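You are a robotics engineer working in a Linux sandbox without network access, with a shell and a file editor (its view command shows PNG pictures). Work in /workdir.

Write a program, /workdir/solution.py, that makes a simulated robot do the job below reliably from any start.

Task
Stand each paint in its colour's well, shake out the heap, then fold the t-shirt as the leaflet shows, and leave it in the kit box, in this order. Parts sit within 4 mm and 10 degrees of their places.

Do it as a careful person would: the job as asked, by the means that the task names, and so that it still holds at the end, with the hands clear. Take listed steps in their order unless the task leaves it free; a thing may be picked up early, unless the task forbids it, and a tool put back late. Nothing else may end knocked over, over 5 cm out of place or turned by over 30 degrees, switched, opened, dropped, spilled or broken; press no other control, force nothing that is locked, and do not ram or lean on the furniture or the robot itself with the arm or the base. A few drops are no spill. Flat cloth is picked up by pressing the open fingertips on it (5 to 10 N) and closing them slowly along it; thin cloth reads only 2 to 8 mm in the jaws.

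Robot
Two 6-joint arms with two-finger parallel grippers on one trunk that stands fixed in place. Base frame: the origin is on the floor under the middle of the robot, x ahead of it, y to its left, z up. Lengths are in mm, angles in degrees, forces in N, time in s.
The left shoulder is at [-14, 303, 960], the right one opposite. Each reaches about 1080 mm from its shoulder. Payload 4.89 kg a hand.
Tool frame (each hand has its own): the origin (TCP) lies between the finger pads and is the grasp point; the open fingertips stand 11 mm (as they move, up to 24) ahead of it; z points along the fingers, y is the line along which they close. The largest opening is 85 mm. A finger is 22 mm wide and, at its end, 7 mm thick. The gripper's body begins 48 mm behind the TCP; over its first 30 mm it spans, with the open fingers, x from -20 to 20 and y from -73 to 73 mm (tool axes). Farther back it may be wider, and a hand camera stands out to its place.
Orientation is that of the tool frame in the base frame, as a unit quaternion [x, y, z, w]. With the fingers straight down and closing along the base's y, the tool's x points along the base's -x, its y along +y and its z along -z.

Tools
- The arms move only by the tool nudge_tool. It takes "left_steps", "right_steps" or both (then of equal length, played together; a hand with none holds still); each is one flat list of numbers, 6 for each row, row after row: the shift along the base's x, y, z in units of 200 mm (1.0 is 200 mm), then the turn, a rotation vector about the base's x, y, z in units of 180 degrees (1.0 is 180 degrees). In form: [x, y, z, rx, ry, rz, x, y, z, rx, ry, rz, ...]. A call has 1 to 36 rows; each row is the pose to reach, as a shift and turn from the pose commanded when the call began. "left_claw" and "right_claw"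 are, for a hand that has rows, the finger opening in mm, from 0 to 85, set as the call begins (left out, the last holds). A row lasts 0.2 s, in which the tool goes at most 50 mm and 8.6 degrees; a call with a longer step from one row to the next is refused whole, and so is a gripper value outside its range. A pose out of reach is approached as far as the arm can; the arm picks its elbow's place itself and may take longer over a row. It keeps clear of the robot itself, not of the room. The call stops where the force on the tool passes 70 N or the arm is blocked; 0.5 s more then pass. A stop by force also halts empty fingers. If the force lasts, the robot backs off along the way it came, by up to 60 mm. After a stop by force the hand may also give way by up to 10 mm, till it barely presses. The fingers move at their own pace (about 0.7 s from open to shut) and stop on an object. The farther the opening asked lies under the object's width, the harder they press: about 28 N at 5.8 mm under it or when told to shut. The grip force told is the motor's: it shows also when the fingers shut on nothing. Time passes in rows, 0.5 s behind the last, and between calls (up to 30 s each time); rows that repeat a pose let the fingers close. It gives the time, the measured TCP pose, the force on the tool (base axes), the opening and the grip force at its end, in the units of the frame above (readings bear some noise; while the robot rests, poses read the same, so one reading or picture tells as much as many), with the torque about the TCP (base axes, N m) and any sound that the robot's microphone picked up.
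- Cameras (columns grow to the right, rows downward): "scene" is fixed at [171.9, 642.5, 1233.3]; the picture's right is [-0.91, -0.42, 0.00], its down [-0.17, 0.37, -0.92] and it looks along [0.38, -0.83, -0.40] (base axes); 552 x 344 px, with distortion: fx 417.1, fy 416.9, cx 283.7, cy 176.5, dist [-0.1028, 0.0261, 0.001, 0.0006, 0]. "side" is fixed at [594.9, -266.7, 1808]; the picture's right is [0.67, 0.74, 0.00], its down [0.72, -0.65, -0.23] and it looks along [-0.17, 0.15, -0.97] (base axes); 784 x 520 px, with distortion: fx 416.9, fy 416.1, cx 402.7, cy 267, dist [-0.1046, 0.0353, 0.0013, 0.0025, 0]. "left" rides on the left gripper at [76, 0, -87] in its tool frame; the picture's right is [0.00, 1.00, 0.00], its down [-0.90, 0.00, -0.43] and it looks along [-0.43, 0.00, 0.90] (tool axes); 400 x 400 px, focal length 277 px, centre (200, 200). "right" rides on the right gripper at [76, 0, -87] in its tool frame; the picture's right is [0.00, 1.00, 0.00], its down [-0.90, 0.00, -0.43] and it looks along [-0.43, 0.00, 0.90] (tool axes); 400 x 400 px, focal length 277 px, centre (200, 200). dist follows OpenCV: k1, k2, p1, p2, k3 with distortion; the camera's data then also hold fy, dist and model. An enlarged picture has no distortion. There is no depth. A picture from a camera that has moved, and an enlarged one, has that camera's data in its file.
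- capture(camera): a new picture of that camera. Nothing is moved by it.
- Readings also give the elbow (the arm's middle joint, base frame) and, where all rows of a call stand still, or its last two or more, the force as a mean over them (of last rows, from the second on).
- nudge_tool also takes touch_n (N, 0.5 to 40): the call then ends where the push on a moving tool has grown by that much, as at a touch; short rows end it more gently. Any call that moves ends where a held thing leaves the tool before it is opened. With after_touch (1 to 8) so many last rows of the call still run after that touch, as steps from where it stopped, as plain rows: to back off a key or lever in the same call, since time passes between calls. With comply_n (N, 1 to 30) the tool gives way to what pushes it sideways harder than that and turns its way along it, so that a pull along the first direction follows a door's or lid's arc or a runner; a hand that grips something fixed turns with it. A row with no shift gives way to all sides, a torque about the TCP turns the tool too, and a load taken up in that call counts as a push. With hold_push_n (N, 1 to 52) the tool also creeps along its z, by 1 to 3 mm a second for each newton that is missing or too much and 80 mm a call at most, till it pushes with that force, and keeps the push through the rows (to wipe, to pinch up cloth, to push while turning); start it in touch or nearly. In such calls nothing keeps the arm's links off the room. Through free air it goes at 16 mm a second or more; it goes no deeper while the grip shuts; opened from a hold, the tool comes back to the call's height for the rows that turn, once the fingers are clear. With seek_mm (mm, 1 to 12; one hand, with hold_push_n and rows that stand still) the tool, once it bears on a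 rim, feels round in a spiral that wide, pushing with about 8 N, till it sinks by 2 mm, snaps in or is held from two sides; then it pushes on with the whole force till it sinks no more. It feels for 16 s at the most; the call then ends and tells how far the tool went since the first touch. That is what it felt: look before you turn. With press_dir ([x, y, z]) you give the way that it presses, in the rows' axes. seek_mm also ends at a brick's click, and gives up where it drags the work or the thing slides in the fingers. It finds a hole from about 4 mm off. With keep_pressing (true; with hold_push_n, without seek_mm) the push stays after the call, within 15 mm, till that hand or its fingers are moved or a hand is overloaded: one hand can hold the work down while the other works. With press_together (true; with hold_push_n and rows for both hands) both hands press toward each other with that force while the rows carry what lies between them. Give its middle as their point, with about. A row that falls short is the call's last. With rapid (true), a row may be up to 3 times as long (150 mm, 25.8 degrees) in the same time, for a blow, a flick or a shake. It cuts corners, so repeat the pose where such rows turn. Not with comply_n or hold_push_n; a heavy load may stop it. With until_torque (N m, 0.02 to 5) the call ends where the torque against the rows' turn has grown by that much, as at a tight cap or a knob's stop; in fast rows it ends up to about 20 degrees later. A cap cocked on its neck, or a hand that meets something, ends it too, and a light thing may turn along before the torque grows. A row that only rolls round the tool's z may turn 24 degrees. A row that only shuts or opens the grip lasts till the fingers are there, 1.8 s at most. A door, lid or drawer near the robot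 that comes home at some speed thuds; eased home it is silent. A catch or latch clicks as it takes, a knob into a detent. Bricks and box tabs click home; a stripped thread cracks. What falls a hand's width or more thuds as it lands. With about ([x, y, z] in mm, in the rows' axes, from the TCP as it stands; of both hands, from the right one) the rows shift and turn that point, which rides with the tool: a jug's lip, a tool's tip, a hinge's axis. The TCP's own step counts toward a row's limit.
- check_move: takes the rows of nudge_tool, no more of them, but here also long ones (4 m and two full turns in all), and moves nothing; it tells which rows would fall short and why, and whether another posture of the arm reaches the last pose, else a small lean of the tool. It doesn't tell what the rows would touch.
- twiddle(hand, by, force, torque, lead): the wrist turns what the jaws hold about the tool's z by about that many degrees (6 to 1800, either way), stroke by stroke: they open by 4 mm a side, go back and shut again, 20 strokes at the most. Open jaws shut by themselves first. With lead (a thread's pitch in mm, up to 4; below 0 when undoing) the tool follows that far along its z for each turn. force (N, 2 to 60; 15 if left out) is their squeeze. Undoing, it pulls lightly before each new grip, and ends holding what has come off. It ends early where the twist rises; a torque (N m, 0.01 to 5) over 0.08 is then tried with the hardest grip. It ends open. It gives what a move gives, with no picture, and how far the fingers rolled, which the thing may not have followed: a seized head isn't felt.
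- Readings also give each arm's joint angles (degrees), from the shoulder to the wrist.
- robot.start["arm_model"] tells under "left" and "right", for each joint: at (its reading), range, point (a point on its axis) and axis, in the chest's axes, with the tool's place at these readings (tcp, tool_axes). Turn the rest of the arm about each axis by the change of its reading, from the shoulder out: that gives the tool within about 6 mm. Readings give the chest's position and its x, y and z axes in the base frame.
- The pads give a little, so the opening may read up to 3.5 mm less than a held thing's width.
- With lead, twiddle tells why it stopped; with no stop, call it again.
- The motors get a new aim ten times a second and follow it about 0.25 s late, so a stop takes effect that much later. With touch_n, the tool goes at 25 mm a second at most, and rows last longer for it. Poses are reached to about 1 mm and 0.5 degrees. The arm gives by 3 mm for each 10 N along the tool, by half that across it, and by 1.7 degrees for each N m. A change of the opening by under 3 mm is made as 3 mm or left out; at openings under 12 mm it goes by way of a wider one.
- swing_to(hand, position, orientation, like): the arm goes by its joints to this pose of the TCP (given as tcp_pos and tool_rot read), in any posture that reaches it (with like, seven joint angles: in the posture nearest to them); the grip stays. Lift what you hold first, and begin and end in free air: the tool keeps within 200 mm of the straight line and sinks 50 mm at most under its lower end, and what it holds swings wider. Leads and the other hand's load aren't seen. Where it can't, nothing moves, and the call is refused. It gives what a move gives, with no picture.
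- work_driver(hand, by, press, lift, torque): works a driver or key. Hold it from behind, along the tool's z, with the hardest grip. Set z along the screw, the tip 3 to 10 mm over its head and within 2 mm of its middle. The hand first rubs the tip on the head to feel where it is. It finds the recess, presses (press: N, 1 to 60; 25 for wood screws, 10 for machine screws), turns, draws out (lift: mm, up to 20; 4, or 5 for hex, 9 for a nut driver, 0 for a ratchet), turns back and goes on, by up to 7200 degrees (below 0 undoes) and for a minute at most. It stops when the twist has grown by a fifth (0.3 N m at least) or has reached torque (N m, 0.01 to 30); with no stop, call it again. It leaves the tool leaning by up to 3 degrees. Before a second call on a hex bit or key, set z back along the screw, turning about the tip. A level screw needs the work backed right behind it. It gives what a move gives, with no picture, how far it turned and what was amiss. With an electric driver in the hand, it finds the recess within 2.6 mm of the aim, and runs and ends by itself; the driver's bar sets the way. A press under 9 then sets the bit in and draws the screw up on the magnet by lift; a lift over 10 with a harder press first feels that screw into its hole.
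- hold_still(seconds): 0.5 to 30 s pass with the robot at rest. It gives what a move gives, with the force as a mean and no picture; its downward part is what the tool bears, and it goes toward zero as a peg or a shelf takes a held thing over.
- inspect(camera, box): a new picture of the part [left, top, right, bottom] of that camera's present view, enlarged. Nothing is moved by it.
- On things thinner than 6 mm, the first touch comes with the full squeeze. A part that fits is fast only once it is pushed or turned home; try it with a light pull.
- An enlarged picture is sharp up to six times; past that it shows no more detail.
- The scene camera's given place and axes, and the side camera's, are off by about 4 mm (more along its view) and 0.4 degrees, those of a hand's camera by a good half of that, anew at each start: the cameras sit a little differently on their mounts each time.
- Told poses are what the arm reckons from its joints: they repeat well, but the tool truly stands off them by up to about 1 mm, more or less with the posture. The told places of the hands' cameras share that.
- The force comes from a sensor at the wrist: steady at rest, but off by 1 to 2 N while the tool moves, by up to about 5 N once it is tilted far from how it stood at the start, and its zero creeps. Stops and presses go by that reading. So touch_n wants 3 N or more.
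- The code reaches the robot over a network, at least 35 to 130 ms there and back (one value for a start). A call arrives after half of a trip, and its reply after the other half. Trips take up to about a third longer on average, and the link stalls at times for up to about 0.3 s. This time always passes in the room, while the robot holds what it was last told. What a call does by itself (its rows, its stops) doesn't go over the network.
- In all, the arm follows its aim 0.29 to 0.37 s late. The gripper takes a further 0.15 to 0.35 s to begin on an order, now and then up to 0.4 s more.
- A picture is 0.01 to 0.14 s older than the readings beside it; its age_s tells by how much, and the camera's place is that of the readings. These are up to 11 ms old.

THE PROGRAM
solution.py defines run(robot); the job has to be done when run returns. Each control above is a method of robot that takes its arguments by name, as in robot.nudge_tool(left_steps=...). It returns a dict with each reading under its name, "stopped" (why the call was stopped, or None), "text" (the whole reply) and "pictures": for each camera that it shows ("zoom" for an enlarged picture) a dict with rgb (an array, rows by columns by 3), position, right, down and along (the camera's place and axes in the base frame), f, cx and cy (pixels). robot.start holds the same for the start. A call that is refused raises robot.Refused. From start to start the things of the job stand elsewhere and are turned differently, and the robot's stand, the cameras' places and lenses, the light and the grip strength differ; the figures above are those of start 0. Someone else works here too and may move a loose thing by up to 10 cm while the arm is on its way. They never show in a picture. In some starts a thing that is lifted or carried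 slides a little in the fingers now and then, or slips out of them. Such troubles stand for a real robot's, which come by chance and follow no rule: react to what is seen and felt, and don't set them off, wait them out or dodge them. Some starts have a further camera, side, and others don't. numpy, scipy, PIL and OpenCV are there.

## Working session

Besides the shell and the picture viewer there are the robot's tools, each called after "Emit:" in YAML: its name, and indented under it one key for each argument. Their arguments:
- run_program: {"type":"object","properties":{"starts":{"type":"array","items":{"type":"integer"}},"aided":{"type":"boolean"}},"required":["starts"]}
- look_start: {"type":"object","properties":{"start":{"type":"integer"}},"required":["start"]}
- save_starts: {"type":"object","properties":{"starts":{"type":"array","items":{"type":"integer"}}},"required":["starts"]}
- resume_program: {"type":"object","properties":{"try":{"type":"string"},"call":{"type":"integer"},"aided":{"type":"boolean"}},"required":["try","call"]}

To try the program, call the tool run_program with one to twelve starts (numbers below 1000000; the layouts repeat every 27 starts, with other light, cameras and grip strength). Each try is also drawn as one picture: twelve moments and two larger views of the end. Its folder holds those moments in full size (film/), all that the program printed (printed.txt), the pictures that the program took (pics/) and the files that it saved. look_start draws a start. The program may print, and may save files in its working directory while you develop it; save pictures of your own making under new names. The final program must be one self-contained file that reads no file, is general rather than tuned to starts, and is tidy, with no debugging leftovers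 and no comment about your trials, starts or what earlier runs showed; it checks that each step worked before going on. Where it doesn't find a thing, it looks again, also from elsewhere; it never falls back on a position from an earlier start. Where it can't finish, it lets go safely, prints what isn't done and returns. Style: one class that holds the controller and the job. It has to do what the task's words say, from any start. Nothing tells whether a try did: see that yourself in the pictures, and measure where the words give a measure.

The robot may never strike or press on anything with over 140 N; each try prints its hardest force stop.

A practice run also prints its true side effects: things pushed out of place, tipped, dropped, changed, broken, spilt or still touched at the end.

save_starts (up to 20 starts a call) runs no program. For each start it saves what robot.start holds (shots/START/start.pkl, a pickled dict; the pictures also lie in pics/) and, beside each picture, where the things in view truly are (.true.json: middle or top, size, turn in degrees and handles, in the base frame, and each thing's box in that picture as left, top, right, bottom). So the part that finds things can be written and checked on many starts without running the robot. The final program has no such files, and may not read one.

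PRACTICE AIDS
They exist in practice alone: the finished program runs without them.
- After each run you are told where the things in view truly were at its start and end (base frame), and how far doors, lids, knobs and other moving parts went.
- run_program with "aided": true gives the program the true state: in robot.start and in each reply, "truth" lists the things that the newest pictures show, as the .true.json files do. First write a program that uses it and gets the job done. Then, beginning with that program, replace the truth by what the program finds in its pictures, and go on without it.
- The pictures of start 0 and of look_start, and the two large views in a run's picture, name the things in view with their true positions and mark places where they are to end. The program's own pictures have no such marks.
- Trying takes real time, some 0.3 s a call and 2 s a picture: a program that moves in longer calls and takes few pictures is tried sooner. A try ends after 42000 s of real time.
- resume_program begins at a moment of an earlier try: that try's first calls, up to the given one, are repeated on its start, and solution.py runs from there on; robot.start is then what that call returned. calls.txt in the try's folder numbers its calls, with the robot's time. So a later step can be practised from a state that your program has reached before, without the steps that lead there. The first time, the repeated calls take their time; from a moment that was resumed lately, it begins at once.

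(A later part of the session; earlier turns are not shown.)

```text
[35.4s real 814] shaken L[462, 660, 1129, -90, 0, -1] o2.1 F[0.3, -18.3, -1.1] R[461, 301, 1131, 90, 5, 10] o2.3 F[-0.7, 17.7, -1.3]
    shirt [[493, 668, 813], [454, 677, 1059], [471, 322, 1116], [447, 455, 741]] [448.0, 320.0, 902.0] 0.15 1127.0
drop 317.0
[40.1s real 918] laid L[266, 664, 775, -90, -3, -3] o2.1 F[0.8, -19.7, 0.4] R[267, 296, 777, 90, 3, 10] o2.3 F[-0.6, 19.0, 0.5]
    shirt [[552, 688, 747], [298, 683, 742], [274, 316, 765], [462, 453, 741]] [461.0, 321.0, 742.0] 0.72 803.0
  SHORT left [-212.  190. -479.  -90.   10.   -2.] chest axes: [[1.0, 0.0, 0.0], [0.0, 1.0, 0.0], [0.0, 0.0, 1.0]]
  SHORT right [-132.  391. -296.   70.    3.    9.] chest axes: [[1.0, 0.0, 0.0], [0.0, 1.0, 0.0], [0.0, 0.0, 1.0]]
[43.7s real 966] clear L[266, 670, 810, -90, -2, -2] o39.9 F[0.4, -0.8, -0.4] R[268, 291, 804, 90, 3, 9] o30.4 F[-0.9, 0.0, -0.5]
    shirt [[532, 698, 751], [264, 573, 742], [286, 366, 767], [462, 453, 741]] [458.0, 320.0, 742.0] 0.67 803.0

start 19: the program ran to its end; ended at 52 s after 36 calls; force stops 0; side effects: none; picture: runs/006_start19/film.png
truly, at the start (base frame, mm): kit box middle [468.0, 44.0, 757.0], turned -99.0 degrees; red fabric paint middle [446.0, -19.0, 766.0], turned -99.0 degrees; orange fabric paint middle [396.0, 123.0, 766.0], turned -99.0 degrees; green fabric paint middle [458.0, 46.0, 766.0], turned -99.0 degrees; blue fabric paint middle [370.0, -9.0, 766.0], turned -99.0 degrees; purple fabric paint middle [473.0, 108.0, 766.0], turned -99.0 degrees; black fabric paint middle [379.0, 57.0, 766.0], turned -99.0 degrees; kit box inside top [444.0, 48.0, 745.0], turned -99.0 degrees; yellow t-shirt middle [877.0, -187.0, 772.0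], its own corners (two of the hem, then the upper outer ends) [[799.0, -168.0, 741.0], [871.0, -182.0, 741.0], [895.0, -296.0, 741.0], [846.0, -97.0, 741.0]], the middle of its top edge [950.0, -233.0, 745.0], 20% lying open; stamping kit leaflet middle [840.0, 228.0, 873.0], turned -70.0 degrees
truly, at the end (base frame, mm): kit box middle [468.0, 44.0, 757.0], turned -99.0 degrees; red fabric paint middle [446.0, -19.0, 766.0], turned -99.0 degrees; orange fabric paint middle [396.0, 123.0, 766.0], turned -99.0 degrees; green fabric paint middle [458.0, 46.0, 766.0], turned -99.0 degrees; blue fabric paint middle [370.0, -9.0, 766.0], turned -99.0 degrees; purple fabric paint middle [473.0, 108.0, 766.0], turned -99.0 degrees; black fabric paint middle [379.0, 57.0, 766.0], turned -99.0 degrees; kit box inside top [444.0, 48.0, 745.0], turned -99.0 degrees; yellow t-shirt middle [543.0, 219.0, 759.0], its own corners (two of the hem, then the upper outer ends) [[577.0, 332.0, 743.0], [624.0, 262.0, 752.0], [319.0, 241.0, 744.0], [621.0, 203.0, 741.0]], the middle of its top edge [516.0, 274.0, 751.0], 31% lying open
33.0
  SHORT left [  26.  126.  273. -105.   -0.   -2.] chest axes: [[1.0, 0.0, 0.0], [0.0, 1.0, 0.0], [0.0, 0.0, 1.0]]
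  SHORT left [  26.  125.  291. -105.   -0.   -2.] chest axes: [[1.0, 0.0, 0.0], [0.0, 1.0, 0.0], [0.0, 0.0, 1.0]]
[25.9s real 595] touch L[540, 371, 1050, -90, 0, -2] o30.5 F[-1.0, -0.2, 0.0] R[537, 298, 1233, 23, 14, 20] o2.4 F[-0.8, 0.8, -0.9]
[27.4s real 617] slow pinch L[540, 371, 1047, -89, 0, -2] o0.0 F[-0.1, -0.1, 0.5] R[537, 298, 1233, 23, 14, 20] o2.4 F[-0.7, 0.7, -0.9]
  SHORT left [  30. -241.  -81.    1.   -0.   -2.] chest axes: [[1.0, 0.0, 0.0], [0.0, 1.0, 0.0], [0.0, 0.0, 1.0]]
  SHORT right [ 27.  27. 103. -67.   8.  12.] chest axes: [[1.0, 0.0, 0.0], [0.0, 1.0, 0.0], [0.0, 0.0, 1.0]]
[28.4s real 633] both up L[540, 371, 1049, -89, 0, -2] o0.0 F[-0.7, -0.4, -0.1] R[537, 298, 1233, 23, 14, 20] o2.4 F[-0.7, 0.8, -1.1]
    shirt [[605, 340, 742], [533, 373, 885], [565, 313, 1210], [498, 250, 768]] [594.0, 274.0, 1005.0] 0.11 1233.0
[31.1s real 675] stretch 185 L[510, 627, 1131, -90, 0, 0] o0.0 F[-0.4, -0.5, -0.2] R[510, 257, 1130, 90, 6, 8] o2.4 F[-0.2, 0.2, -0.2]
[32.0s real 689] stretch 195 L[509, 637, 1129, -90, 0, 0] o0.0 F[-0.1, -1.3, -0.6] R[510, 247, 1129, 90, 5, 8] o2.4 F[-0.3, 0.7, -0.5]
[32.9s real 702] stretch 205 L[510, 647, 1130, -90, 0, 0] o0.0 F[0.1, -0.8, -0.2] R[510, 237, 1130, 90, 6, 8] o2.4 F[0.6, 0.1, -0.1]
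[33.8s real 716] stretch 215 L[510, 657, 1130, -90, 0, 0] o0.0 F[-1.1, -0.7, -0.2] R[510, 226, 1130, 90, 5, 8] o2.4 F[-0.3, 0.7, -0.8]
[34.7s real 729] stretch 225 L[509, 667, 1129, -90, 0, 0] o0.0 F[-0.4, -1.0, -0.5] R[511, 217, 1131, 90, 6, 8] o2.4 F[-0.1, 0.4, -0.3]
    shirt [[602, 345, 742], [492, 307, 791], [516, 243, 1100], [494, 246, 741]] [586.0, 233.0, 909.0] 0.15 1124.0
[37.8s real 788] shaken L[510, 667, 1129, -90, 0, 0] o0.0 F[-0.7, -1.3, -0.1] R[511, 217, 1130, 90, 6, 8] o2.4 F[0.2, -0.4, -0.8]
    shirt [[580, 314, 743], [505, 281, 781], [516, 242, 1099], [467, 225, 741]] [566.0, 198.0, 899.0] 0.14 1123.0
drop 387.0
[44.7s real 937] laid L[315, 667, 776, -90, 0, 0] o0.0 F[-0.5, -0.5, -0.3] R[315, 217, 775, 90, 4, 9] o2.4 F[1.2, 0.2, -0.1]
    shirt [[577, 332, 743], [623, 262, 753], [319, 244, 747], [621, 203, 741]] [515.0, 273.0, 750.0] 0.31 808.0
[50.1s real 991] clear L[525, 441, 1290, 0, -12, 0] o40.0 F[-0.6, -1.1, -0.3] R[400, -101, 1100, 20, 0, 0] o30.5 F[-0.2, 0.7, -0.6]
    shirt [[577, 332, 743], [624, 262, 752], [319, 241, 744], [621, 203, 741]] [516.0, 274.0, 751.0] 0.31 808.0

start 12: the program ran to its end; ended at 55 s after 39 calls; force stops 0; side effects: none; picture: runs/006_start12/film.png
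truly, at the start (base frame, mm): kit box middle [359.0, -24.0, 757.0], turned 90.0 degrees; red fabric paint middle [372.0, 41.0, 766.0], turned 90.0 degrees; orange fabric paint middle [443.0, -91.0, 766.0], turned 90.0 degrees; green fabric paint middle [369.0, -25.0, 766.0], turned 90.0 degrees; blue fabric paint middle [448.0, 43.0, 766.0], turned 90.0 degrees; purple fabric paint middle [365.0, -88.0, 766.0], turned 90.0 degrees; black fabric paint middle [449.0, -23.0, 766.0], turned 90.0 degrees; kit box inside top [384.0, -25.0, 745.0], turned 90.0 degrees; yellow t-shirt middle [821.0, -130.0, 772.0], its own corners (two of the hem, then the upper outer ends) [[742.0, -127.0, 741.0], [815.0, -126.0, 741.0], [860.0, -233.0, 741.0], [774.0, -48.0, 741.0]], the middle of its top edge [902.0, -161.0, 745.0], 20% lying open; stamping kit leaflet middle [786.0, 276.0, 873.0], turned -94.0 degrees
truly, at the end (base frame, mm): kit box middle [359.0, -24.0, 757.0], turned 90.0 degrees; red fabric paint middle [372.0, 41.0, 766.0], turned 90.0 degrees; orange fabric paint middle [443.0, -91.0, 766.0], turned 90.0 degrees; green fabric paint middle [369.0, -25.0, 766.0], turned 90.0 degrees; blue fabric paint middle [448.0, 43.0, 766.0], turned 90.0 degrees; purple fabric paint middle [365.0, -88.0, 766.0], turned 90.0 degrees; black fabric paint middle [449.0, -23.0, 766.0], turned 90.0 degrees; kit box inside top [384.0, -25.0, 745.0], turned 90.0 degrees; yellow t-shirt middle [477.0, 143.0, 764.0], its own corners (two of the hem, then the upper outer ends) [[497.0, 120.0, 742.0], [550.0, 104.0, 745.0], [265.0, 149.0, 745.0], [542.0, 164.0, 741.0]], the middle of its top edge [464.0, 77.0, 757.0], 28% lying open
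, 3] o2.4 F[-0.2, -0.4, -0.2]
  SHORT left [ -40.   80.  237. -107.   -0.   -2.] chest axes: [[1.0, 0.0, 0.0], [0.0, 1.0, 0.0], [0.0, 0.0, 1.0]]
  SHORT left [ -40.   80.  257. -107.   -0.   -2.] chest axes: [[1.0, 0.0, 0.0], [0.0, 1.0, 0.0], [0.0, 0.0, 1.0]]
[30.6s real 630] touch L[492, 267, 1016, -69, 0, -2] o30.0 F[0.2, 0.0, 0.0] R[481, 206, 1233, 124, 2, 3] o2.4 F[-0.3, -0.1, 0.0]
[32.1s real 648] slow pinch L[492, 267, 1013, -69, 0, -2] o0.0 F[-0.2, -0.3, 0.1] R[481, 206, 1233, 124, 2, 3] o2.4 F[-0.1, -0.1, 0.0]
  SHORT left [  38. -252. -115.   21.   -0.   -2.] chest axes: [[1.0, 0.0, 0.0], [0.0, 1.0, 0.0], [0.0, 0.0, 1.0]]
  SHORT right [ 27.  27. 103.  34.  -3.  -5.] chest axes: [[1.0, 0.0, 0.0], [0.0, 1.0, 0.0], [0.0, 0.0, 1.0]]
[33.1s real 662] both up L[492, 267, 1015, -69, 0, -2] o0.0 F[0.0, -0.4, 0.5] R[481, 206, 1233, 124, 2, 3] o2.4 F[0.0, 0.0, -0.1]
    shirt [[442, 179, 742], [426, 157, 885], [472, 228, 1200], [536, 196, 774]] [453.0, 137.0, 1010.0] 0.1 1224.0
[35.2s real 694] stretch 185 L[454, 533, 1130, -90, 0, -1] o0.0 F[0.1, -0.2, -0.4] R[454, 164, 1130, 90, 6, 8] o2.4 F[-0.1, 0.1, 0.5]
[36.2s real 705] stretch 195 L[454, 544, 1130, -90, 0, 0] o0.0 F[0.7, -0.2, 0.3] R[454, 154, 1130, 90, 6, 8] o2.4 F[-0.5, -0.1, 0.6]
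[37.1s real 717] stretch 205 L[454, 554, 1130, -90, 0, 0] o0.0 F[0.4, 0.2, 0.2] R[455, 144, 1129, 90, 6, 8] o2.4 F[-0.3, 0.1, 0.8]
[38.1s real 729] stretch 215 L[455, 564, 1130, -90, 0, 0] o0.0 F[0.3, -0.5, 0.3] R[454, 134, 1130, 90, 6, 8] o2.4 F[-0.1, -0.4, 0.4]
[39.0s real 742] stretch 225 L[454, 574, 1130, -90, 0, 0] o0.0 F[0.6, -1.0, 0.3] R[453, 124, 1130, 90, 6, 8] o2.4 F[-0.2, 0.2, 0.3]
    shirt [[441, 177, 741], [388, 103, 782], [459, 151, 1100], [534, 196, 741]] [410.0, 88.0, 900.0] 0.16 1123.0
[41.3s real 784] shaken L[453, 574, 1130, -90, 0, 0] o0.0 F[-0.7, -0.3, 1.1] R[453, 124, 1131, 90, 6, 8] o2.4 F[-0.5, -0.6, 0.7]
    shirt [[433, 168, 742], [375, 159, 788], [460, 150, 1101], [504, 170, 741]] [391.0, 77.0, 908.0] 0.15 1124.0
drop 388.0
[47.3s real 906] laid L[259, 574, 774, -90, -14, -11] o0.0 F[1.9, -0.4, 0.0] R[260, 124, 775, 90, 3, 10] o2.4 F[0.3, 0.1, 1.2]
    shirt [[497, 120, 742], [550, 104, 746], [262, 151, 747], [542, 164, 741]] [463.0, 76.0, 757.0] 0.28 808.0
[53.0s real 966] clear L[470, 349, 1290, 0, -12, 0] o40.0 F[0.4, -0.1, 0.3] R[400, -100, 1099, 20, 0, 0] o30.4 F[0.0, -0.1, 0.4]
    shirt [[497, 120, 742], [550, 104, 745], [265, 149, 745], [542, 164, 741]] [464.0, 77.0, 757.0] 0.28 807.0

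start 13: the program ran to its end; ended at 51 s after 36 calls; force stops 0; side effects: none; picture: runs/006_start13/film.png
truly, at the start (base frame, mm): kit box middle [469.0, 41.0, 757.0], turned -84.0 degrees; red fabric paint middle [464.0, -26.0, 766.0], turned -84.0 degrees; orange fabric paint middle [379.0, 98.0, 766.0], turned -84.0 degrees; green fabric paint middle [459.0, 40.0, 766.0], turned -84.0 degrees; blue fabric paint middle [388.0, -36.0, 766.0], turned -84.0 degrees; purple fabric paint middle [457.0, 104.0, 766.0], turned -84.0 degrees; black fabric paint middle [380.0, 30.0, 766.0], turned -84.0 degrees; kit box inside top [444.0, 38.0, 745.0], turned -84.0 degrees; yellow t-shirt middle [832.0, -72.0, 772.0], its own corners (two of the hem, then the upper outer ends) [[753.0, -80.0, 741.0], [825.0, -68.0, 741.0], [886.0, -168.0, 741.0], [773.0, 2.0, 741.0]], the middle of its top edge [916.0, -90.0, 745.0], 21% lying open; stamping kit leaflet middle [806.0, 245.0, 873.0], turned -88.0 degrees
truly, at the end (base frame, mm): kit box middle [469.0, 41.0, 757.0], turned -84.0 degrees; red fabric paint middle [464.0, -26.0, 766.0], turned -84.0 degrees; orange fabric paint middle [379.0, 98.0, 766.0], turned -84.0 degrees; green fabric paint middle [459.0, 40.0, 766.0], turned -84.0 degrees; blue fabric paint middle [388.0, -36.0, 766.0], turned -84.0 degrees; purple fabric paint middle [457.0, 104.0, 766.0], turned -84.0 degrees; black fabric paint middle [380.0, 30.0, 766.0], turned -84.0 degrees; kit box inside top [444.0, 38.0, 745.0], turned -84.0 degrees; yellow t-shirt middle [497.0, 219.0, 765.0], its own corners (two of the hem, then the upper outer ends) [[533.0, 325.0, 742.0], [571.0, 292.0, 763.0], [270.0, 234.0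, 747.0], [573.0, 226.0, 741.0]], the middle of its top edge [458.0, 172.0, 761.0], 29% lying open
9 1226.0
  SHORT left [  6.  65. 205.  -3.   0.  -2.] chest axes: [[1.0, 0.0, 0.0], [0.0, 1.0, 0.0], [0.0, 0.0, 1.0]]
  SHORT left [  6.  65. 224.  -3.   0.  -2.] chest axes: [[1.0, 0.0, 0.0], [0.0, 1.0, 0.0], [0.0, 0.0, 1.0]]
[23.7s real 640] touch L[491, 340, 983, -88, 0, -2] o30.4 F[-0.1, 0.1, 0.1] R[491, 287, 1233, -47, 10, 16] o2.4 F[1.0, -0.4, -2.2]
[25.4s real 670] slow pinch L[491, 340, 979, -88, 0, -2] o0.0 F[0.3, 0.6, 0.6] R[491, 287, 1233, -47, 10, 16] o2.4 F[0.7, -0.3, -2.0]
  SHORT left [  27. -261. -141.    2.    0.   -2.] chest axes: [[1.0, 0.0, 0.0001], [0.0, 1.0, 0.0], [-0.0001, 0.0, 1.0]]
  SHORT right [  27.   26.  103. -137.    4.    7.] chest axes: [[1.0, 0.0, 0.0001], [0.0, 1.0, 0.0], [-0.0001, 0.0, 1.0]]
[26.3s real 688] both up L[491, 340, 989, -88, 0, -2] o0.0 F[0.1, 0.5, -0.2] R[491, 287, 1233, -47, 10, 16] o2.4 F[0.9, -0.2, -1.9]
    shirt [[535, 264, 742], [527, 316, 886], [505, 280, 1200], [471, 265, 784]] [479.0, 319.0, 1009.0] 0.08 1226.0
[30.5s real 759] stretch 185 L[464, 616, 1131, -90, 0, 0] o0.0 F[-0.6, -0.4, -0.2] R[464, 246, 1130, 90, 5, 9] o2.4 F[0.2, -0.5, -0.7]
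[31.4s real 772] stretch 195 L[464, 626, 1130, -90, 0, 0] o0.0 F[-0.1, 0.2, 0.1] R[463, 237, 1130, 90, 5, 9] o2.4 F[-0.1, -0.1, -1.1]
[32.2s real 785] stretch 205 L[464, 636, 1130, -90, 0, 0] o0.0 F[0.1, 0.0, 0.0] R[464, 226, 1130, 90, 6, 8] o2.4 F[0.2, 0.1, -0.9]
[33.0s real 797] stretch 215 L[464, 646, 1131, -90, 0, 0] o0.0 F[0.3, -0.4, 0.0] R[464, 216, 1130, 90, 5, 9] o2.4 F[0.1, 0.4, -1.0]
[34.0s real 812] stretch 225 L[464, 656, 1130, -90, 0, 0] o0.0 F[-0.1, -0.1, 0.1] R[465, 206, 1130, 90, 5, 8] o2.4 F[0.1, 0.4, -0.5]
    shirt [[535, 273, 742], [497, 275, 785], [471, 234, 1102], [463, 272, 741]] [397.0, 241.0, 917.0] 0.13 1125.0
[37.0s real 871] shaken L[464, 656, 1129, -90, 0, 0] o0.0 F[0.0, 0.3, 0.8] R[465, 207, 1129, 90, 5, 8] o2.4 F[0.2, -0.1, -0.7]
    shirt [[521, 300, 742], [443, 251, 778], [472, 233, 1101], [460, 224, 741]] [399.0, 203.0, 908.0] 0.12 1124.0
drop 388.0
[43.7s real 1025] laid L[269, 656, 775, -90, -3, -3] o0.0 F[0.1, -0.2, 0.3] R[268, 206, 776, 90, 3, 10] o2.4 F[1.2, -0.4, -0.6]
    shirt [[533, 325, 742], [571, 292, 763], [268, 234, 749], [573, 226, 741]] [458.0, 172.0, 762.0] 0.29 813.0
[49.1s real 1073] clear L[480, 431, 1290, 0, -12, 0] o40.0 F[0.1, -0.3, -0.1] R[401, -100, 1100, 20, 0, 0] o30.4 F[-0.2, -0.8, -0.1]
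    shirt [[533, 325, 742], [571, 292, 763], [270, 234, 747], [573, 226, 741]] [458.0, 172.0, 761.0] 0.29 813.0

start 23: the program crashed; ended at 35 s after 17 calls; force stops 0; side effects: none; picture: runs/006_start23/film.png
truly, at the start (base frame, mm): kit box middle [550.0, 143.0, 757.0], turned -132.0 degrees; red fabric paint middle [497.0, 102.0, 766.0], turned -132.0 degrees; orange fabric paint middle [531.0, 248.0, 766.0], turned -132.0 degrees; green fabric paint middle [542.0, 150.0, 766.0], turned -132.0 degrees; blue fabric paint middle [439.0, 151.0, 766.0], turned -132.0 degrees; purple fabric paint middle [588.0, 195.0, 766.0], turned -132.0 degrees; black fabric paint middle [481.0, 202.0, 766.0], turned -132.0 degrees; kit box inside top [531.0, 160.0, 745.0], turned -132.0 degrees; yellow t-shirt middle [948.0, 6.0, 772.0], its own corners (two of the hem, then the upper outer ends) [[869.0, 10.0, 741.0], [942.0, 11.0, 741.0], [987.0, -97.0, 741.0], [901.0, 88.0, 745.0]], the middle of its top edge [1029.0, -25.0, 745.0], 21% lying open; stamping kit leaflet middle [903.0, 293.0, 873.0], turned -87.0 degrees
truly, at the end (base frame, mm): kit box middle [550.0, 143.0, 757.0], turned -132.0 degrees; red fabric paint middle [497.0, 102.0, 766.0], turned -132.0 degrees; orange fabric paint middle [531.0, 248.0, 766.0], turned -132.0 degrees; green fabric paint middle [542.0, 150.0, 766.0], turned -132.0 degrees; blue fabric paint middle [439.0, 151.0, 766.0], turned -132.0 degrees; purple fabric paint middle [588.0, 195.0, 766.0], turned -132.0 degrees; black fabric paint middle [481.0, 202.0, 766.0], turned -132.0 degrees; kit box inside top [531.0, 160.0, 745.0], turned -132.0 degrees; yellow t-shirt middle [948.0, 5.0, 771.0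], its own corners (two of the hem, then the upper outer ends) [[869.0, 10.0, 741.0], [942.0, 9.0, 741.0], [994.0, -104.0, 741.0], [901.0, 88.0, 745.0]], the middle of its top edge [1029.0, -25.0, 745.0], 21% lying open
901, 88, 745]] [1029.0, -25.0, 745.0] 0.21 851.0
variant 23 (1, 0, 0, 180)
front 286 box left 351.2056101357535
grasp [968.14413658 -97.67558459 760.          19.05734945  11.34230675
   3.91817275]
[6.4s real 86] pressed L[536, 580, 1359, 0, -12, 0] o85.1 F[-1.3, 0.1, -0.1] R[964, -100, 767, 19, 12, 4] o30.4 F[-1.4, 0.4, 0.0]
[12.1s real 325] fast pinch L[536, 580, 1359, 0, -12, 0] o85.1 F[-1.6, 0.1, -0.2] R[964, -99, 767, 19, 12, 4] o0.7 F[-1.2, 0.2, 0.4]
[15.4s real 406] touch L[536, 580, 1359, 0, -12, 0] o85.1 F[-1.1, 0.5, 0.4] R[964, -99, 766, 19, 11, 4] o29.5 F[-1.3, 0.8, 0.7]
[21.3s real 533] slow pinch L[536, 580, 1359, 0, -12, 0] o85.1 F[-1.5, 0.8, 0.2] R[965, -98, 766, 19, 11, 4] o1.3 F[-0.3, 1.6, 7.7]
[32.3s real 587] hang L[586, 841, 1080, -90, 0, -45] o85.1 F[0.2, -1.6, 0.2] R[586, 460, 1230, 34, 33, 55] o0.0 F[-1.9, 1.4, 3.4]
    shirt [[869, 10, 741], [942, 9, 741], [994, -104, 741], [901, 88, 745]] [1029.0, -25.0, 745.0] 0.21 849.0
  SHORT right [281.  -1. 215.   0.  29.  42.] chest axes: [[1.0, -0.0001, 0.0], [0.0001, 1.0, 0.0], [0.0, 0.0, 1.0]]
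  SHORT left [ 0. 56.  5.  0.  0. -7.] chest axes: [[1.0, -0.0001, 0.0], [0.0001, 1.0, 0.0], [0.0, 0.0, 1.0]]
[35.1s real 595] part laid L[586, 529, 1052, -90, 0, -2] o85.1 F[-0.8, 0.5, 0.2] R[577, 461, 1234, 34, 32, 54] o0.0 F[-2.0, 2.4, 2.9]
    shirt [[869, 10, 741], [942, 9, 741], [994, -104, 741], [901, 88, 745]] [1029.0, -25.0, 745.0] 0.21 849.0
solution.py:146: RuntimeWarning: Mean of empty slice.
  inw=unit(A(X[m].mean(),Y[m].mean())-p); g=p+inw*14
  ret = ret.dtype.type(ret / rcount)
Traceback (most recent call last):
  File "solution.py", line 148, in run
    pinch(c,'left',pose(g,765,yaw),fast); c.snap('left')
    ~~~~~^^^^^^^^^^^^^^^^^^^^^^^^^^^^^^^
  File "solution.py", line 108, in pinch
    c.move({h:[q+70*up,q+16*up]},claws={h:width})
    ~~~~~~^^^^^^^^^^^^^^^^^^^^^^^^^^^^^^^^^^^^^^^
  File "solution.py", line 90, in move
    n=int(np.ceil(max(max(np.linalg.norm(d[:3])/step,(abs(d[3])+np.linalg.norm(d[4:]))/8.2,1e-3) for d in legs.values())))
ValueError: cannot convert float NaN to integer

start 22: the program ran to its end; ended at 48 s after 32 calls; force stops 0; side effects: none; picture: runs/006_start22/film.png
truly, at the start (base frame, mm): kit box middle [586.0, 103.0, 757.0], turned -175.0 degrees; red fabric paint middle [519.0, 110.0, 766.0], turned -175.0 degrees; orange fabric paint middle [645.0, 192.0, 766.0], turned -175.0 degrees; green fabric paint middle [585.0, 113.0, 766.0], turned -175.0 degrees; blue fabric paint middle [511.0, 185.0, 766.0], turned -175.0 degrees; purple fabric paint middle [649.0, 114.0, 766.0], turned -175.0 degrees; black fabric paint middle [577.0, 193.0, 766.0], turned -175.0 degrees; kit box inside top [584.0, 128.0, 745.0], turned -175.0 degrees; yellow t-shirt middle [969.0, -122.0, 772.0],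 its own corners (two of the hem, then the upper outer ends) [[889.0, -121.0, 741.0], [962.0, -118.0, 741.0], [1011.0, -224.0, 741.0], [919.0, -41.0, 741.0]], the middle of its top edge [1051.0, -150.0, 745.0], 21% lying open; stamping kit leaflet middle [897.0, 206.0, 873.0], turned -94.0 degrees
truly, at the end (base frame, mm): kit box middle [586.0, 103.0, 757.0], turned -175.0 degrees; red fabric paint middle [519.0, 110.0, 766.0], turned -175.0 degrees; orange fabric paint middle [645.0, 192.0, 766.0], turned -175.0 degrees; green fabric paint middle [585.0, 113.0, 766.0], turned -175.0 degrees; blue fabric paint middle [511.0, 185.0, 766.0], turned -175.0 degrees; purple fabric paint middle [649.0, 114.0, 766.0], turned -175.0 degrees; black fabric paint middle [577.0, 193.0, 766.0], turned -175.0 degrees; kit box inside top [584.0, 128.0, 745.0], turned -175.0 degrees; yellow t-shirt middle [609.0, 362.0, 759.0], its own corners (two of the hem, then the upper outer ends) [[557.0, 377.0, 742.0], [690.0, 331.0, 778.0], [384.0, 340.0, 753.0], [692.0, 374.0, 741.0]], the middle of its top edge [597.0, 387.0, 749.0], 29% lying open
  0. -0. -8.] chest axes: [[1.0, 0.0, 0.0], [0.0, 1.0, 0.0001], [0.0, -0.0001, 1.0]]
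[23.7s real 620] part laid L[590, 447, 1051, -90, 0, -3] o85.2 F[0.8, 7.7, 1.5] R[582, 390, 1233, 126, 24, 37] o1.9 F[-1.3, -9.2, -2.2]
    shirt [[527, 346, 742], [616, 438, 892], [582, 416, 1210], [601, 427, 762]] [559.0, 344.0, 989.0] 0.1 1224.0
  SHORT left [-11.  34. 272.  27.  -0.  -3.] chest axes: [[1.0, 0.0, 0.0], [0.0, 1.0, 0.0], [0.0, 0.0, 1.0]]
  SHORT left [-11.  34. 292.  27.  -0.  -3.] chest axes: [[1.0, 0.0, 0.0], [0.0, 1.0, 0.0], [0.0, 0.0, 1.0]]
[27.5s real 687] touch L[590, 447, 1050, -90, 0, -3] o30.4 F[1.8, 8.0, 2.1] R[582, 390, 1232, 126, 24, 37] o1.9 F[-2.6, -9.3, -3.4]
[29.0s real 713] slow pinch L[590, 446, 1049, -90, 0, -3] o0.0 F[1.4, 8.3, 3.3] R[582, 390, 1231, 126, 24, 37] o1.9 F[-2.1, -8.9, -5.2]
  SHORT left [  30. -251.  -74.    0.   -1.   -3.] chest axes: [[1.0, 0.0, 0.0], [0.0, 1.0, 0.0], [0.0, 0.0, 1.0]]
  SHORT right [ 21.  33. 104. 126.  11.  17.] chest axes: [[1.0, 0.0, 0.0], [0.0, 1.0, 0.0], [0.0, 0.0, 1.0]]
[30.0s real 732] both up L[590, 447, 1056, -90, -1, -3] o0.0 F[0.9, 7.8, -1.4] R[581, 390, 1234, 126, 24, 37] o1.9 F[-2.3, -10.0, 1.0]
    shirt [[527, 347, 742], [621, 424, 893], [582, 415, 1212], [606, 408, 763]] [550.0, 343.0, 992.0] 0.1 1226.0
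[34.5s real 806] stretch 185 L[560, 712, 1131, -90, 1, 2] o0.0 F[0.4, -0.1, 0.4] R[560, 345, 1128, 0, 12, 18] o1.9 F[-1.0, -0.5, 0.2]
    shirt [[529, 349, 746], [612, 361, 782], [578, 352, 1098], [618, 427, 744]] [526.0, 379.0, 874.0] 0.13 1115.0
[37.2s real 859] shaken L[560, 712, 1130, -90, 0, 2] o0.0 F[1.0, 0.0, -0.2] R[560, 345, 1128, 0, 12, 18] o1.9 F[-0.9, -0.5, -1.1]
    shirt [[520, 344, 743], [583, 341, 774], [578, 351, 1097], [621, 396, 742]] [523.0, 382.0, 875.0] 0.13 1114.0
drop 387.0
[43.4s real 994] laid L[365, 712, 776, -90, 0, 0] o0.0 F[0.4, 0.4, 0.0] R[365, 342, 776, 0, 4, 9] o1.9 F[0.6, 0.3, 0.9]
    shirt [[556, 377, 741], [689, 331, 778], [379, 343, 744], [692, 374, 741]] [596.0, 387.0, 749.0] 0.28 799.0
  SHORT left [-212.  184. -413.  -90.   12.   -0.] chest axes: [[1.0, 0.0, 0.0], [0.0, 1.0, 0.0], [0.0, 0.0, 1.0]]
  SHORT right [ -35.  442. -249.  -20.    4.    9.] chest axes: [[1.0, 0.0, 0.0], [0.0, 1.0, 0.0], [0.0, 0.0, 1.0]]
[46.4s real 1048] clear L[364, 712, 876, -90, 0, 0] o40.0 F[-0.2, -0.6, -1.0] R[365, 342, 851, 0, 4, 9] o30.0 F[-1.0, -0.7, 0.3]
    shirt [[557, 377, 742], [690, 331, 778], [384, 340, 753], [692, 374, 741]] [597.0, 387.0, 749.0] 0.29 798.0

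start 2: the program ran to its end; ended at 58 s after 39 calls; force stops 0; side effects: none; picture: runs/006_start2/film.png
truly, at the start (base frame, mm): kit box middle [521.0, 36.0, 757.0], turned 68.0 degrees; red fabric paint middle [556.0, 93.0, 766.0], turned 68.0 degrees; orange fabric paint middle [575.0, -56.0, 766.0], turned 68.0 degrees; green fabric paint middle [530.0, 32.0, 766.0], turned 68.0 degrees; blue fabric paint middle [628.0, 67.0, 766.0], turned 68.0 degrees; purple fabric paint middle [503.0, -26.0, 766.0], turned 68.0 degrees; black fabric paint middle [605.0, 5.0, 766.0], turned 68.0 degrees; kit box inside top [544.0, 27.0, 745.0], turned 68.0 degrees; yellow t-shirt middle [873.0, 46.0, 772.0], its own corners (two of the hem, then the upper outer ends) [[799.0, 18.0, 741.0], [866.0, 47.0, 741.0], [949.0, -34.0, 741.0], [798.0, 103.0, 741.0]], the middle of its top edge [960.0, 49.0, 745.0], 20% lying open; stamping kit leaflet middle [855.0, 342.0, 873.0], turned -91.0 degrees
truly, at the end (base frame, mm): kit box middle [521.0, 36.0, 757.0], turned 68.0 degrees; red fabric paint middle [556.0, 93.0, 766.0], turned 68.0 degrees; orange fabric paint middle [575.0, -56.0, 766.0], turned 68.0 degrees; green fabric paint middle [530.0, 32.0, 766.0], turned 68.0 degrees; blue fabric paint middle [628.0, 67.0, 766.0], turned 68.0 degrees; purple fabric paint middle [503.0, -26.0, 766.0], turned 68.0 degrees; black fabric paint middle [605.0, 5.0, 766.0], turned 68.0 degrees; kit box inside top [544.0, 27.0, 745.0], turned 68.0 degrees; yellow t-shirt middle [555.0, 252.0, 757.0], its own corners (two of the hem, then the upper outer ends) [[559.0, 334.0, 743.0], [636.0, 193.0, 779.0], [332.0, 254.0, 747.0], [559.0, 216.0,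 741.0]], the middle of its top edge [541.0, 270.0, 741.0], 33% lying open
 -33, 14, 22] o2.1 F[-0.3, 0.9, -0.6]
  SHORT left [ -1.  82. 221. -23.   0.  -3.] chest axes: [[1.0, 0.0, 0.0], [0.0, 1.0, 0.0], [0.0, 0.0, 1.0]]
  SHORT left [ -1.  82. 241. -23.   0.  -3.] chest axes: [[1.0, 0.0, 0.0], [0.0, 1.0, 0.0], [0.0, 0.0, 1.0]]
[30.3s real 731] touch L[536, 380, 1000, -83, 0, -3] o30.0 F[0.0, 0.8, -0.4] R[527, 328, 1233, -33, 14, 22] o2.1 F[-0.2, 1.0, -0.4]
[32.5s real 769] slow pinch L[536, 380, 992, -83, 0, -3] o0.0 F[-0.2, 0.1, -0.2] R[527, 328, 1233, -33, 14, 22] o2.1 F[-0.3, 1.0, -0.5]
  SHORT left [  31. -254. -128.    7.    0.   -3.] chest axes: [[1.0, 0.0, 0.0], [0.0, 1.0, 0.0], [0.0, 0.0, 1.0]]
  SHORT right [ 20.  35. 103. -33.   9.  14.] chest axes: [[1.0, 0.0, 0.0], [0.0, 1.0, 0.0], [0.0, 0.0, 1.0]]
[33.6s real 789] both up L[537, 379, 1002, -83, 0, -3] o0.0 F[0.0, 0.5, -0.8] R[526, 328, 1233, -33, 14, 22] o2.1 F[-0.2, 1.2, -0.6]
    shirt [[535, 385, 742], [566, 278, 884], [547, 332, 1205], [550, 288, 759]] [508.0, 356.0, 982.0] 0.1 1218.0
[35.8s real 823] stretch 185 L[506, 648, 1130, -90, 0, 0] o0.0 F[-0.4, 0.3, -0.4] R[506, 278, 1130, 0, 5, 8] o2.1 F[0.3, 0.6, -0.7]
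[36.7s real 837] stretch 195 L[506, 658, 1130, -90, 0, 0] o0.0 F[0.1, -0.7, -0.6] R[506, 268, 1130, 0, 6, 8] o2.1 F[0.3, 0.3, -0.6]
[37.7s real 853] stretch 205 L[507, 668, 1130, -90, 0, 0] o0.0 F[-0.3, 0.5, -0.6] R[506, 257, 1130, 0, 6, 8] o2.1 F[-0.1, 0.9, -0.4]
[38.7s real 869] stretch 215 L[505, 678, 1130, -90, 0, 0] o0.0 F[-0.3, 0.0, -0.3] R[506, 248, 1131, 0, 6, 8] o2.1 F[0.6, 1.2, -0.8]
[39.6s real 884] stretch 225 L[507, 688, 1130, -90, 0, 0] o0.0 F[0.2, 0.2, -0.4] R[506, 238, 1129, 0, 6, 8] o2.1 F[0.1, 0.0, -0.7]
    shirt [[535, 386, 742], [517, 246, 774], [524, 244, 1099], [556, 291, 741]] [492.0, 326.0, 887.0] 0.16 1113.0
[43.0s real 941] shaken L[505, 688, 1129, -90, 0, 0] o0.0 F[-0.5, -0.2, -0.3] R[507, 238, 1130, 0, 6, 8] o2.1 F[0.2, 0.5, -0.8]
    shirt [[536, 387, 743], [507, 202, 778], [524, 244, 1099], [537, 261, 741]] [477.0, 304.0, 880.0] 0.16 1113.0
drop 387.0
[49.3s real 1056] laid L[312, 688, 775, -90, 0, 0] o0.0 F[0.3, 0.0, -0.1] R[310, 238, 775, 0, 4, 9] o2.1 F[1.0, 0.4, 0.1]
    shirt [[559, 334, 743], [636, 193, 779], [327, 246, 746], [559, 216, 741]] [540.0, 270.0, 741.0] 0.32 797.0
[55.0s real 1098] clear L[521, 463, 1288, 0, -12, 0] o39.9 F[-0.2, -0.3, -0.6] R[400, -100, 1100, 20, 0, 0] o30.0 F[0.2, 0.3, -0.3]
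    shirt [[559, 334, 743], [636, 193, 779], [332, 254, 747], [559, 216, 741]] [541.0, 270.0, 741.0] 0.33 797.0

start 18: the program crashed; ended at 15 s after 13 calls; force stops 0; side effects: none; picture: runs/006_start18/film.png
truly, at the start (base frame, mm): kit box middle [461.0, 93.0, 757.0], turned 38.0 degrees; red fabric paint middle [521.0, 124.0, 766.0], turned 38.0 degrees; orange fabric paint middle [460.0, -14.0, 766.0], turned 38.0 degrees; green fabric paint middle [467.0, 85.0, 766.0], turned 38.0 degrees; blue fabric paint middle [569.0, 65.0, 766.0], turned 38.0 degrees; purple fabric paint middle [414.0, 49.0, 766.0], turned 38.0 degrees; black fabric paint middle [518.0, 23.0, 766.0], turned 38.0 degrees; kit box inside top [476.0, 73.0, 745.0], turned 38.0 degrees; yellow t-shirt middle [933.0, 34.0, 772.0], its own corners (two of the hem, then the upper outer ends) [[854.0, 31.0, 741.0], [926.0, 38.0, 741.0], [981.0, -65.0, 741.0], [879.0, 112.0, 741.0]], the middle of its top edge [1017.0, 11.0, 745.0], 21% lying open; stamping kit leaflet middle [803.0, 419.0, 873.0], turned -85.0 degrees
truly, at the end (base frame, mm): kit box middle [461.0, 93.0, 757.0], turned 38.0 degrees; red fabric paint middle [521.0, 124.0, 766.0], turned 38.0 degrees; orange fabric paint middle [460.0, -14.0, 766.0], turned 38.0 degrees; green fabric paint middle [467.0, 85.0, 766.0], turned 38.0 degrees; blue fabric paint middle [569.0, 65.0, 766.0], turned 38.0 degrees; purple fabric paint middle [414.0, 49.0, 766.0], turned 38.0 degrees; black fabric paint middle [518.0, 23.0, 766.0], turned 38.0 degrees; kit box inside top [476.0, 73.0, 745.0], turned 38.0 degrees; yellow t-shirt middle [934.0, 33.0, 771.0], its own corners (two of the hem, then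 the upper outer ends) [[854.0, 31.0, 741.0], [927.0, 36.0, 741.0], [989.0, -72.0, 741.0], [879.0, 112.0, 741.0]], the middle of its top edge [1017.0, 10.0, 745.0], 21% lying open; stamping kit leaflet middle [803.0, 419.0, 873.0], turned -85.0 degrees
    shirt [[854, 31, 741], [926, 38, 741], [981, -65, 741], [879, 112, 741]] [1017.0, 11.0, 745.0] 0.21 851.0
variant 18 (0, 0, 0, 250)
front 238 box left 304.9784862012203
grasp [962.30136422 -67.52210629 760.          24.68718164  10.90321969
   5.01196571]
[7.0s real 142] touch L[536, 580, 1359, 0, -12, 0] o85.3 F[0.5, 0.2, 0.0] R[958, -69, 766, 25, 11, 5] o30.2 F[0.1, 0.4, 0.6]
[8.7s real 230] slow pinch L[536, 580, 1359, 0, -12, 0] o85.3 F[0.1, 0.2, 0.0] R[959, -68, 766, 25, 11, 5] o0.0 F[-1.2, 1.7, 7.3]
  stopped: stopped in row 4 (right hand): the held thing left the tool; the commanded pose is now the measured one
[10.1s real 299] hang L[536, 618, 1309, -16, -10, -8] o85.3 F[0.5, -0.3, -0.2] R[947, -57, 803, 25, 11, 5] o0.0 F[-0.3, 0.6, -0.7]
    shirt [[854, 31, 741], [927, 36, 741], [989, -72, 741], [879, 112, 741]] [1017.0, 10.0, 745.0] 0.21 849.0
  SHORT right [122. 233. 187.  -1.  20.  34.] chest axes: [[1.0, 0.0001, 0.0], [-0.0001, 1.0, -0.0001], [0.0, 0.0001, 1.0]]
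  SHORT left [-1. 17. 23.  6.  0. -2.] chest axes: [[1.0, 0.0001, 0.0], [-0.0001, 1.0, -0.0001], [0.0, 0.0001, 1.0]]
[15.1s real 334] part laid L[537, 444, 1070, -84, 0, 3] o85.3 F[-4.2, 5.3, 3.9] R[561, 376, 1206, 38, 20, 34] o0.0 F[3.3, -4.5, -5.4]
    shirt [[854, 31, 741], [927, 36, 741], [989, -72, 741], [879, 112, 741]] [1017.0, 10.0, 745.0] 0.21 849.0
solution.py:146: RuntimeWarning: Mean of empty slice.
  inw=unit(A(X[m].mean(),Y[m].mean())-p); g=p+inw*14
  ret = ret.dtype.type(ret / rcount)
Traceback (most recent call last):
  File "solution.py", line 148, in run
    pinch(c,'left',pose(g,765,yaw),fast); c.snap('left')
    ~~~~~^^^^^^^^^^^^^^^^^^^^^^^^^^^^^^^
  File "solution.py", line 108, in pinch
    c.move({h:[q+70*up,q+16*up]},claws={h:width})
    ~~~~~~^^^^^^^^^^^^^^^^^^^^^^^^^^^^^^^^^^^^^^^
  File "solution.py", line 90, in move
    n=int(np.ceil(max(max(np.linalg.norm(d[:3])/step,(abs(d[3])+np.linalg.norm(d[4:]))/8.2,1e-3) for d in legs.values())))
ValueError: cannot convert float NaN to integer

start 8: the program ran to its end; ended at 59 s after 40 calls; force stops 0; side effects: none; picture: runs/006_start8/film.png
truly, at the start (base frame, mm): kit box middle [429.0, 59.0, 757.0], turned -90.0 degrees; red fabric paint middle [418.0, -7.0, 766.0], turned -90.0 degrees; orange fabric paint middle [345.0, 124.0, 766.0], turned -90.0 degrees; green fabric paint middle [419.0, 59.0, 766.0], turned -90.0 degrees; blue fabric paint middle [342.0, -10.0, 766.0], turned -90.0 degrees; purple fabric paint middle [423.0, 123.0, 766.0], turned -90.0 degrees; black fabric paint middle [339.0, 56.0, 766.0], turned -90.0 degrees; kit box inside top [404.0, 59.0, 745.0], turned -90.0 degrees; yellow t-shirt middle [862.0, 17.0, 772.0], its own corners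 (two of the hem, then the upper outer ends) [[787.0, -9.0, 741.0], [855.0, 18.0, 741.0], [936.0, -65.0, 741.0], [789.0, 76.0, 741.0]], the middle of its top edge [949.0, 17.0, 745.0], 21% lying open; stamping kit leaflet middle [826.0, 462.0, 873.0], turned -94.0 degrees
truly, at the end (base frame, mm): kit box middle [433.0, 54.0, 757.0], turned -88.0 degrees; red fabric paint middle [423.0, -12.0, 766.0], turned -88.0 degrees; orange fabric paint middle [347.0, 117.0, 766.0], turned -88.0 degrees; green fabric paint middle [423.0, 54.0, 766.0], turned -88.0 degrees; blue fabric paint middle [347.0, -17.0, 766.0], turned -88.0 degrees; purple fabric paint middle [425.0, 118.0, 766.0], turned -88.0 degrees; black fabric paint middle [343.0, 49.0, 766.0], turned -88.0 degrees; kit box inside top [408.0, 53.0, 745.0], turned -88.0 degrees; yellow t-shirt middle [556.0, 236.0, 763.0], its own corners (two of the hem, then the upper outer ends) [[689.0, 222.0, 742.0], [635.0, 284.0, 798.0], [337.0, 214.0, 748.0], [644.0, 290.0, 741.0]], the middle of its top edge [550.0, 188.0, 763.0], 25% lying open
288, 1233, 145, 13, 18] o2.6 F[0.1, 0.5, 0.2]
  SHORT left [  5.  46. 271. -25.   0.  -2.] chest axes: [[1.0, 0.0, 0.0], [0.0, 1.0, 0.0], [0.0, 0.0, 1.0]]
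  SHORT left [  5.  46. 291. -25.   0.  -2.] chest axes: [[1.0, 0.0, 0.0], [0.0, 1.0, 0.0], [0.0, 0.0, 1.0]]
[32.1s real 797] touch L[540, 358, 1050, -90, 0, -2] o30.1 F[0.5, 0.4, 0.0] R[537, 288, 1233, 145, 13, 18] o2.6 F[0.1, 0.4, 0.2]
[33.8s real 826] slow pinch L[540, 358, 1046, -90, 0, -2] o0.0 F[0.8, 0.3, -0.1] R[537, 288, 1233, 145, 13, 18] o2.6 F[0.0, 0.5, 0.0]
  SHORT left [  30. -244.  -84.    0.    0.   -2.] chest axes: [[1.0, 0.0, 0.0], [0.0, 1.0, 0.0], [0.0, 0.0, 1.0]]
  SHORT right [ 27.  26. 103. 145.   7.  10.] chest axes: [[1.0, 0.0, 0.0], [0.0, 1.0, 0.0], [0.0, 0.0, 1.0]]
[34.7s real 843] both up L[540, 358, 1046, -90, 0, -2] o0.0 F[0.8, 0.3, -0.2] R[537, 288, 1233, 145, 13, 18] o2.6 F[-0.1, 0.4, 0.1]
    shirt [[532, 261, 742], [544, 341, 881], [533, 306, 1203], [534, 327, 752]] [566.0, 255.0, 977.0] 0.09 1220.0
[39.4s real 938] stretch 185 L[510, 617, 1131, -90, 0, 0] o0.0 F[0.6, 0.2, -0.2] R[510, 247, 1130, 0, 6, 8] o2.6 F[0.4, 1.1, -0.4]
[40.2s real 955] stretch 195 L[511, 627, 1129, -90, 0, 0] o0.0 F[0.7, 0.0, -0.1] R[509, 237, 1129, 0, 6, 9] o2.6 F[-0.1, 1.4, -0.2]
[41.0s real 970] stretch 205 L[509, 636, 1130, -90, 0, 0] o0.0 F[0.4, -0.3, -0.2] R[510, 227, 1131, 0, 6, 8] o2.6 F[0.1, 1.6, -0.4]
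[41.9s real 985] stretch 215 L[511, 647, 1130, -90, 0, 0] o0.0 F[0.4, 0.1, -0.6] R[510, 217, 1130, 0, 6, 8] o2.6 F[0.6, 1.1, 0.0]
[42.7s real 1002] stretch 225 L[510, 657, 1130, -90, 0, 0] o0.0 F[0.5, -0.1, -0.1] R[510, 207, 1130, 0, 6, 8] o2.6 F[0.6, 0.7, -0.3]
    shirt [[534, 261, 743], [570, 280, 790], [522, 212, 1095], [537, 331, 741]] [489.0, 215.0, 869.0] 0.13 1116.0
[44.9s real 1043] shaken L[510, 658, 1129, -90, 0, 0] o0.0 F[0.1, 0.2, -0.7] R[510, 207, 1129, 0, 6, 8] o2.6 F[-0.1, 0.9, -0.4]
    shirt [[534, 232, 742], [541, 237, 778], [521, 212, 1096], [536, 308, 741]] [470.0, 192.0, 875.0] 0.13 1118.0
drop 388.0
[50.8s real 1126] laid L[316, 656, 775, -90, 0, 0] o0.0 F[1.2, -0.2, 0.3] R[316, 207, 776, 0, 4, 9] o2.6 F[1.0, 1.0, 0.1]
    shirt [[689, 222, 742], [633, 283, 799], [330, 214, 745], [644, 290, 741]] [548.0, 189.0, 764.0] 0.24 808.0
[57.0s real 1153] clear L[526, 433, 1289, 0, -12, 0] o40.0 F[-0.2, -0.3, 0.4] R[400, -100, 1100, 20, 0, 0] o30.4 F[0.1, 0.3, -0.4]
    shirt [[689, 222, 742], [635, 284, 798], [337, 214, 748], [644, 290, 741]] [550.0, 188.0, 763.0] 0.25 807.0

start 14: the program ran to its end; ended at 52 s after 36 calls; force stops 0; side effects: none; picture: runs/006_start14/film.png
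truly, at the start (base frame, mm): kit box middle [543.0, 123.0, 757.0], turned 156.0 degrees; red fabric paint middle [488.0, 161.0, 766.0], turned 156.0 degrees; orange fabric paint middle [638.0, 172.0, 766.0], turned 156.0 degrees; green fabric paint middle [547.0, 132.0, 766.0], turned 156.0 degrees; blue fabric paint middle [517.0, 231.0, 766.0], turned 156.0 degrees; purple fabric paint middle [604.0, 102.0, 766.0], turned 156.0 degrees; black fabric paint middle [578.0, 206.0, 766.0], turned 156.0 degrees; kit box inside top [553.0, 146.0, 745.0], turned 156.0 degrees; yellow t-shirt middle [891.0, -125.0, 772.0], its own corners (two of the hem, then the upper outer ends) [[813.0, -137.0, 741.0], [884.0, -122.0, 741.0], [949.0, -219.0, 741.0], [829.0, -54.0, 741.0]], the middle of its top edge [977.0, -140.0, 745.0], 20% lying open; stamping kit leaflet middle [858.0, 215.0, 873.0], turned -86.0 degrees
truly, at the end (base frame, mm): kit box middle [543.0, 123.0, 757.0], turned 156.0 degrees; red fabric paint middle [488.0, 161.0, 766.0], turned 156.0 degrees; orange fabric paint middle [638.0, 172.0, 766.0], turned 156.0 degrees; green fabric paint middle [547.0, 132.0, 766.0], turned 156.0 degrees; blue fabric paint middle [517.0, 231.0, 766.0], turned 156.0 degrees; purple fabric paint middle [604.0, 102.0, 766.0], turned 156.0 degrees; black fabric paint middle [578.0, 206.0, 766.0], turned 156.0 degrees; kit box inside top [553.0, 146.0, 745.0], turned 156.0 degrees; yellow t-shirt middle [559.0, 372.0, 759.0], its own corners (two of the hem, then the upper outer ends) [[558.0, 451.0, 742.0], [641.0, 334.0, 768.0], [338.0, 362.0, 752.0], [597.0, 341.0, 741.0]], the middle of its top edge [538.0, 381.0, 742.0], 30% lying open
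 430, 1234, -45, 22, 41] o2.7 F[-2.0, -1.4, 1.2]
  SHORT left [  25. -255. -110.   39.    0.   -3.] chest axes: [[1.0, 0.0, 0.0], [0.0, 1.0, 0.0], [0.0, 0.0, 1.0]]
  SHORT right [ 28.  26. 104. -45.  10.  18.] chest axes: [[1.0, 0.0, 0.0], [0.0, 1.0, 0.0], [0.0, 0.0, 1.0]]
[32.5s real 778] both up L[533, 489, 1020, -51, 0, -3] o0.0 F[0.1, 0.3, -0.6] R[536, 430, 1234, -45, 22, 41] o2.7 F[-1.6, -2.0, 1.0]
    shirt [[604, 454, 742], [523, 417, 885], [559, 434, 1213], [524, 438, 760]] [595.0, 475.0, 990.0] 0.09 1221.0
  SHORT left [  23. -240.  -98.   34.    0.   -2.] chest axes: [[1.0, 0.0, 0.0], [0.0, 1.0, 0.0], [0.0, 0.0, 1.0]]
  SHORT right [ 27.  40. 101. -44.  11.  19.] chest axes: [[1.0, 0.0, 0.0], [0.0, 1.0, 0.0], [0.0, 0.0, 1.0]]
[33.4s real 795] stretch 185 L[531, 519, 1032, -56, 0, -2] o0.0 F[-0.2, -0.2, 0.1] R[535, 430, 1231, -44, 22, 40] o2.7 F[-2.2, -1.8, 0.7]
[36.0s real 840] stretch 195 L[508, 769, 1130, -90, 0, 0] o0.0 F[-0.2, -0.2, -0.3] R[507, 380, 1130, 0, 11, 19] o2.7 F[-0.8, -1.0, 0.2]
[36.9s real 857] stretch 205 L[507, 780, 1130, -90, 0, 0] o0.0 F[-0.2, -0.4, -0.1] R[509, 369, 1130, 0, 10, 17] o2.7 F[-0.9, -0.9, 0.5]
[37.9s real 877] stretch 215 L[508, 790, 1130, -90, 0, 0] o0.0 F[0.1, -0.3, 0.2] R[508, 360, 1130, 0, 9, 16] o2.7 F[-1.0, -0.6, -0.2]
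[38.9s real 897] stretch 225 L[508, 798, 1131, -90, 0, 0] o0.0 F[-0.2, -0.1, 0.1] R[508, 350, 1131, 0, 8, 14] o2.7 F[-1.1, -1.0, 0.1]
    shirt [[605, 457, 742], [491, 387, 776], [530, 356, 1109], [513, 442, 741]] [558.0, 405.0, 881.0] 0.13 1115.0
[41.4s real 946] shaken L[508, 799, 1130, -90, 0, 0] o0.0 F[0.0, -0.2, -0.8] R[509, 350, 1129, 0, 8, 14] o2.7 F[-0.8, -0.9, -0.3]
    shirt [[598, 457, 742], [456, 355, 781], [531, 356, 1108], [481, 435, 741]] [525.0, 403.0, 873.0] 0.16 1115.0
drop 388.0
[47.4s real 1029] laid L[313, 799, 775, -90, 0, 0] o0.0 F[-0.1, 0.0, 0.6] R[313, 350, 776, 0, 4, 9] o2.3 F[-0.1, -1.0, 1.0]
    shirt [[558, 452, 742], [640, 333, 770], [333, 354, 749], [597, 341, 741]] [537.0, 381.0, 742.0] 0.29 805.0
  SHORT left [-211.  224. -480.  -90.   12.   -0.] chest axes: [[1.0, 0.0, 0.0], [0.0, 1.0, 0.0], [0.0, 0.0, 1.0]]
  SHORT right [ -87.  450. -323.  -20.    3.    9.] chest axes: [[1.0, 0.0, 0.0], [0.0, 1.0, 0.0], [0.0, 0.0, 1.0]]
[50.5s real 1053] clear L[314, 799, 809, -90, 0, 0] o39.9 F[-0.6, 0.5, -0.3] R[313, 350, 777, 0, 3, 9] o30.4 F[-0.9, -0.8, -0.1]
    shirt [[558, 451, 742], [641, 334, 768], [338, 362, 752], [597, 341, 741]] [538.0, 381.0, 742.0] 0.3 803.0
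```

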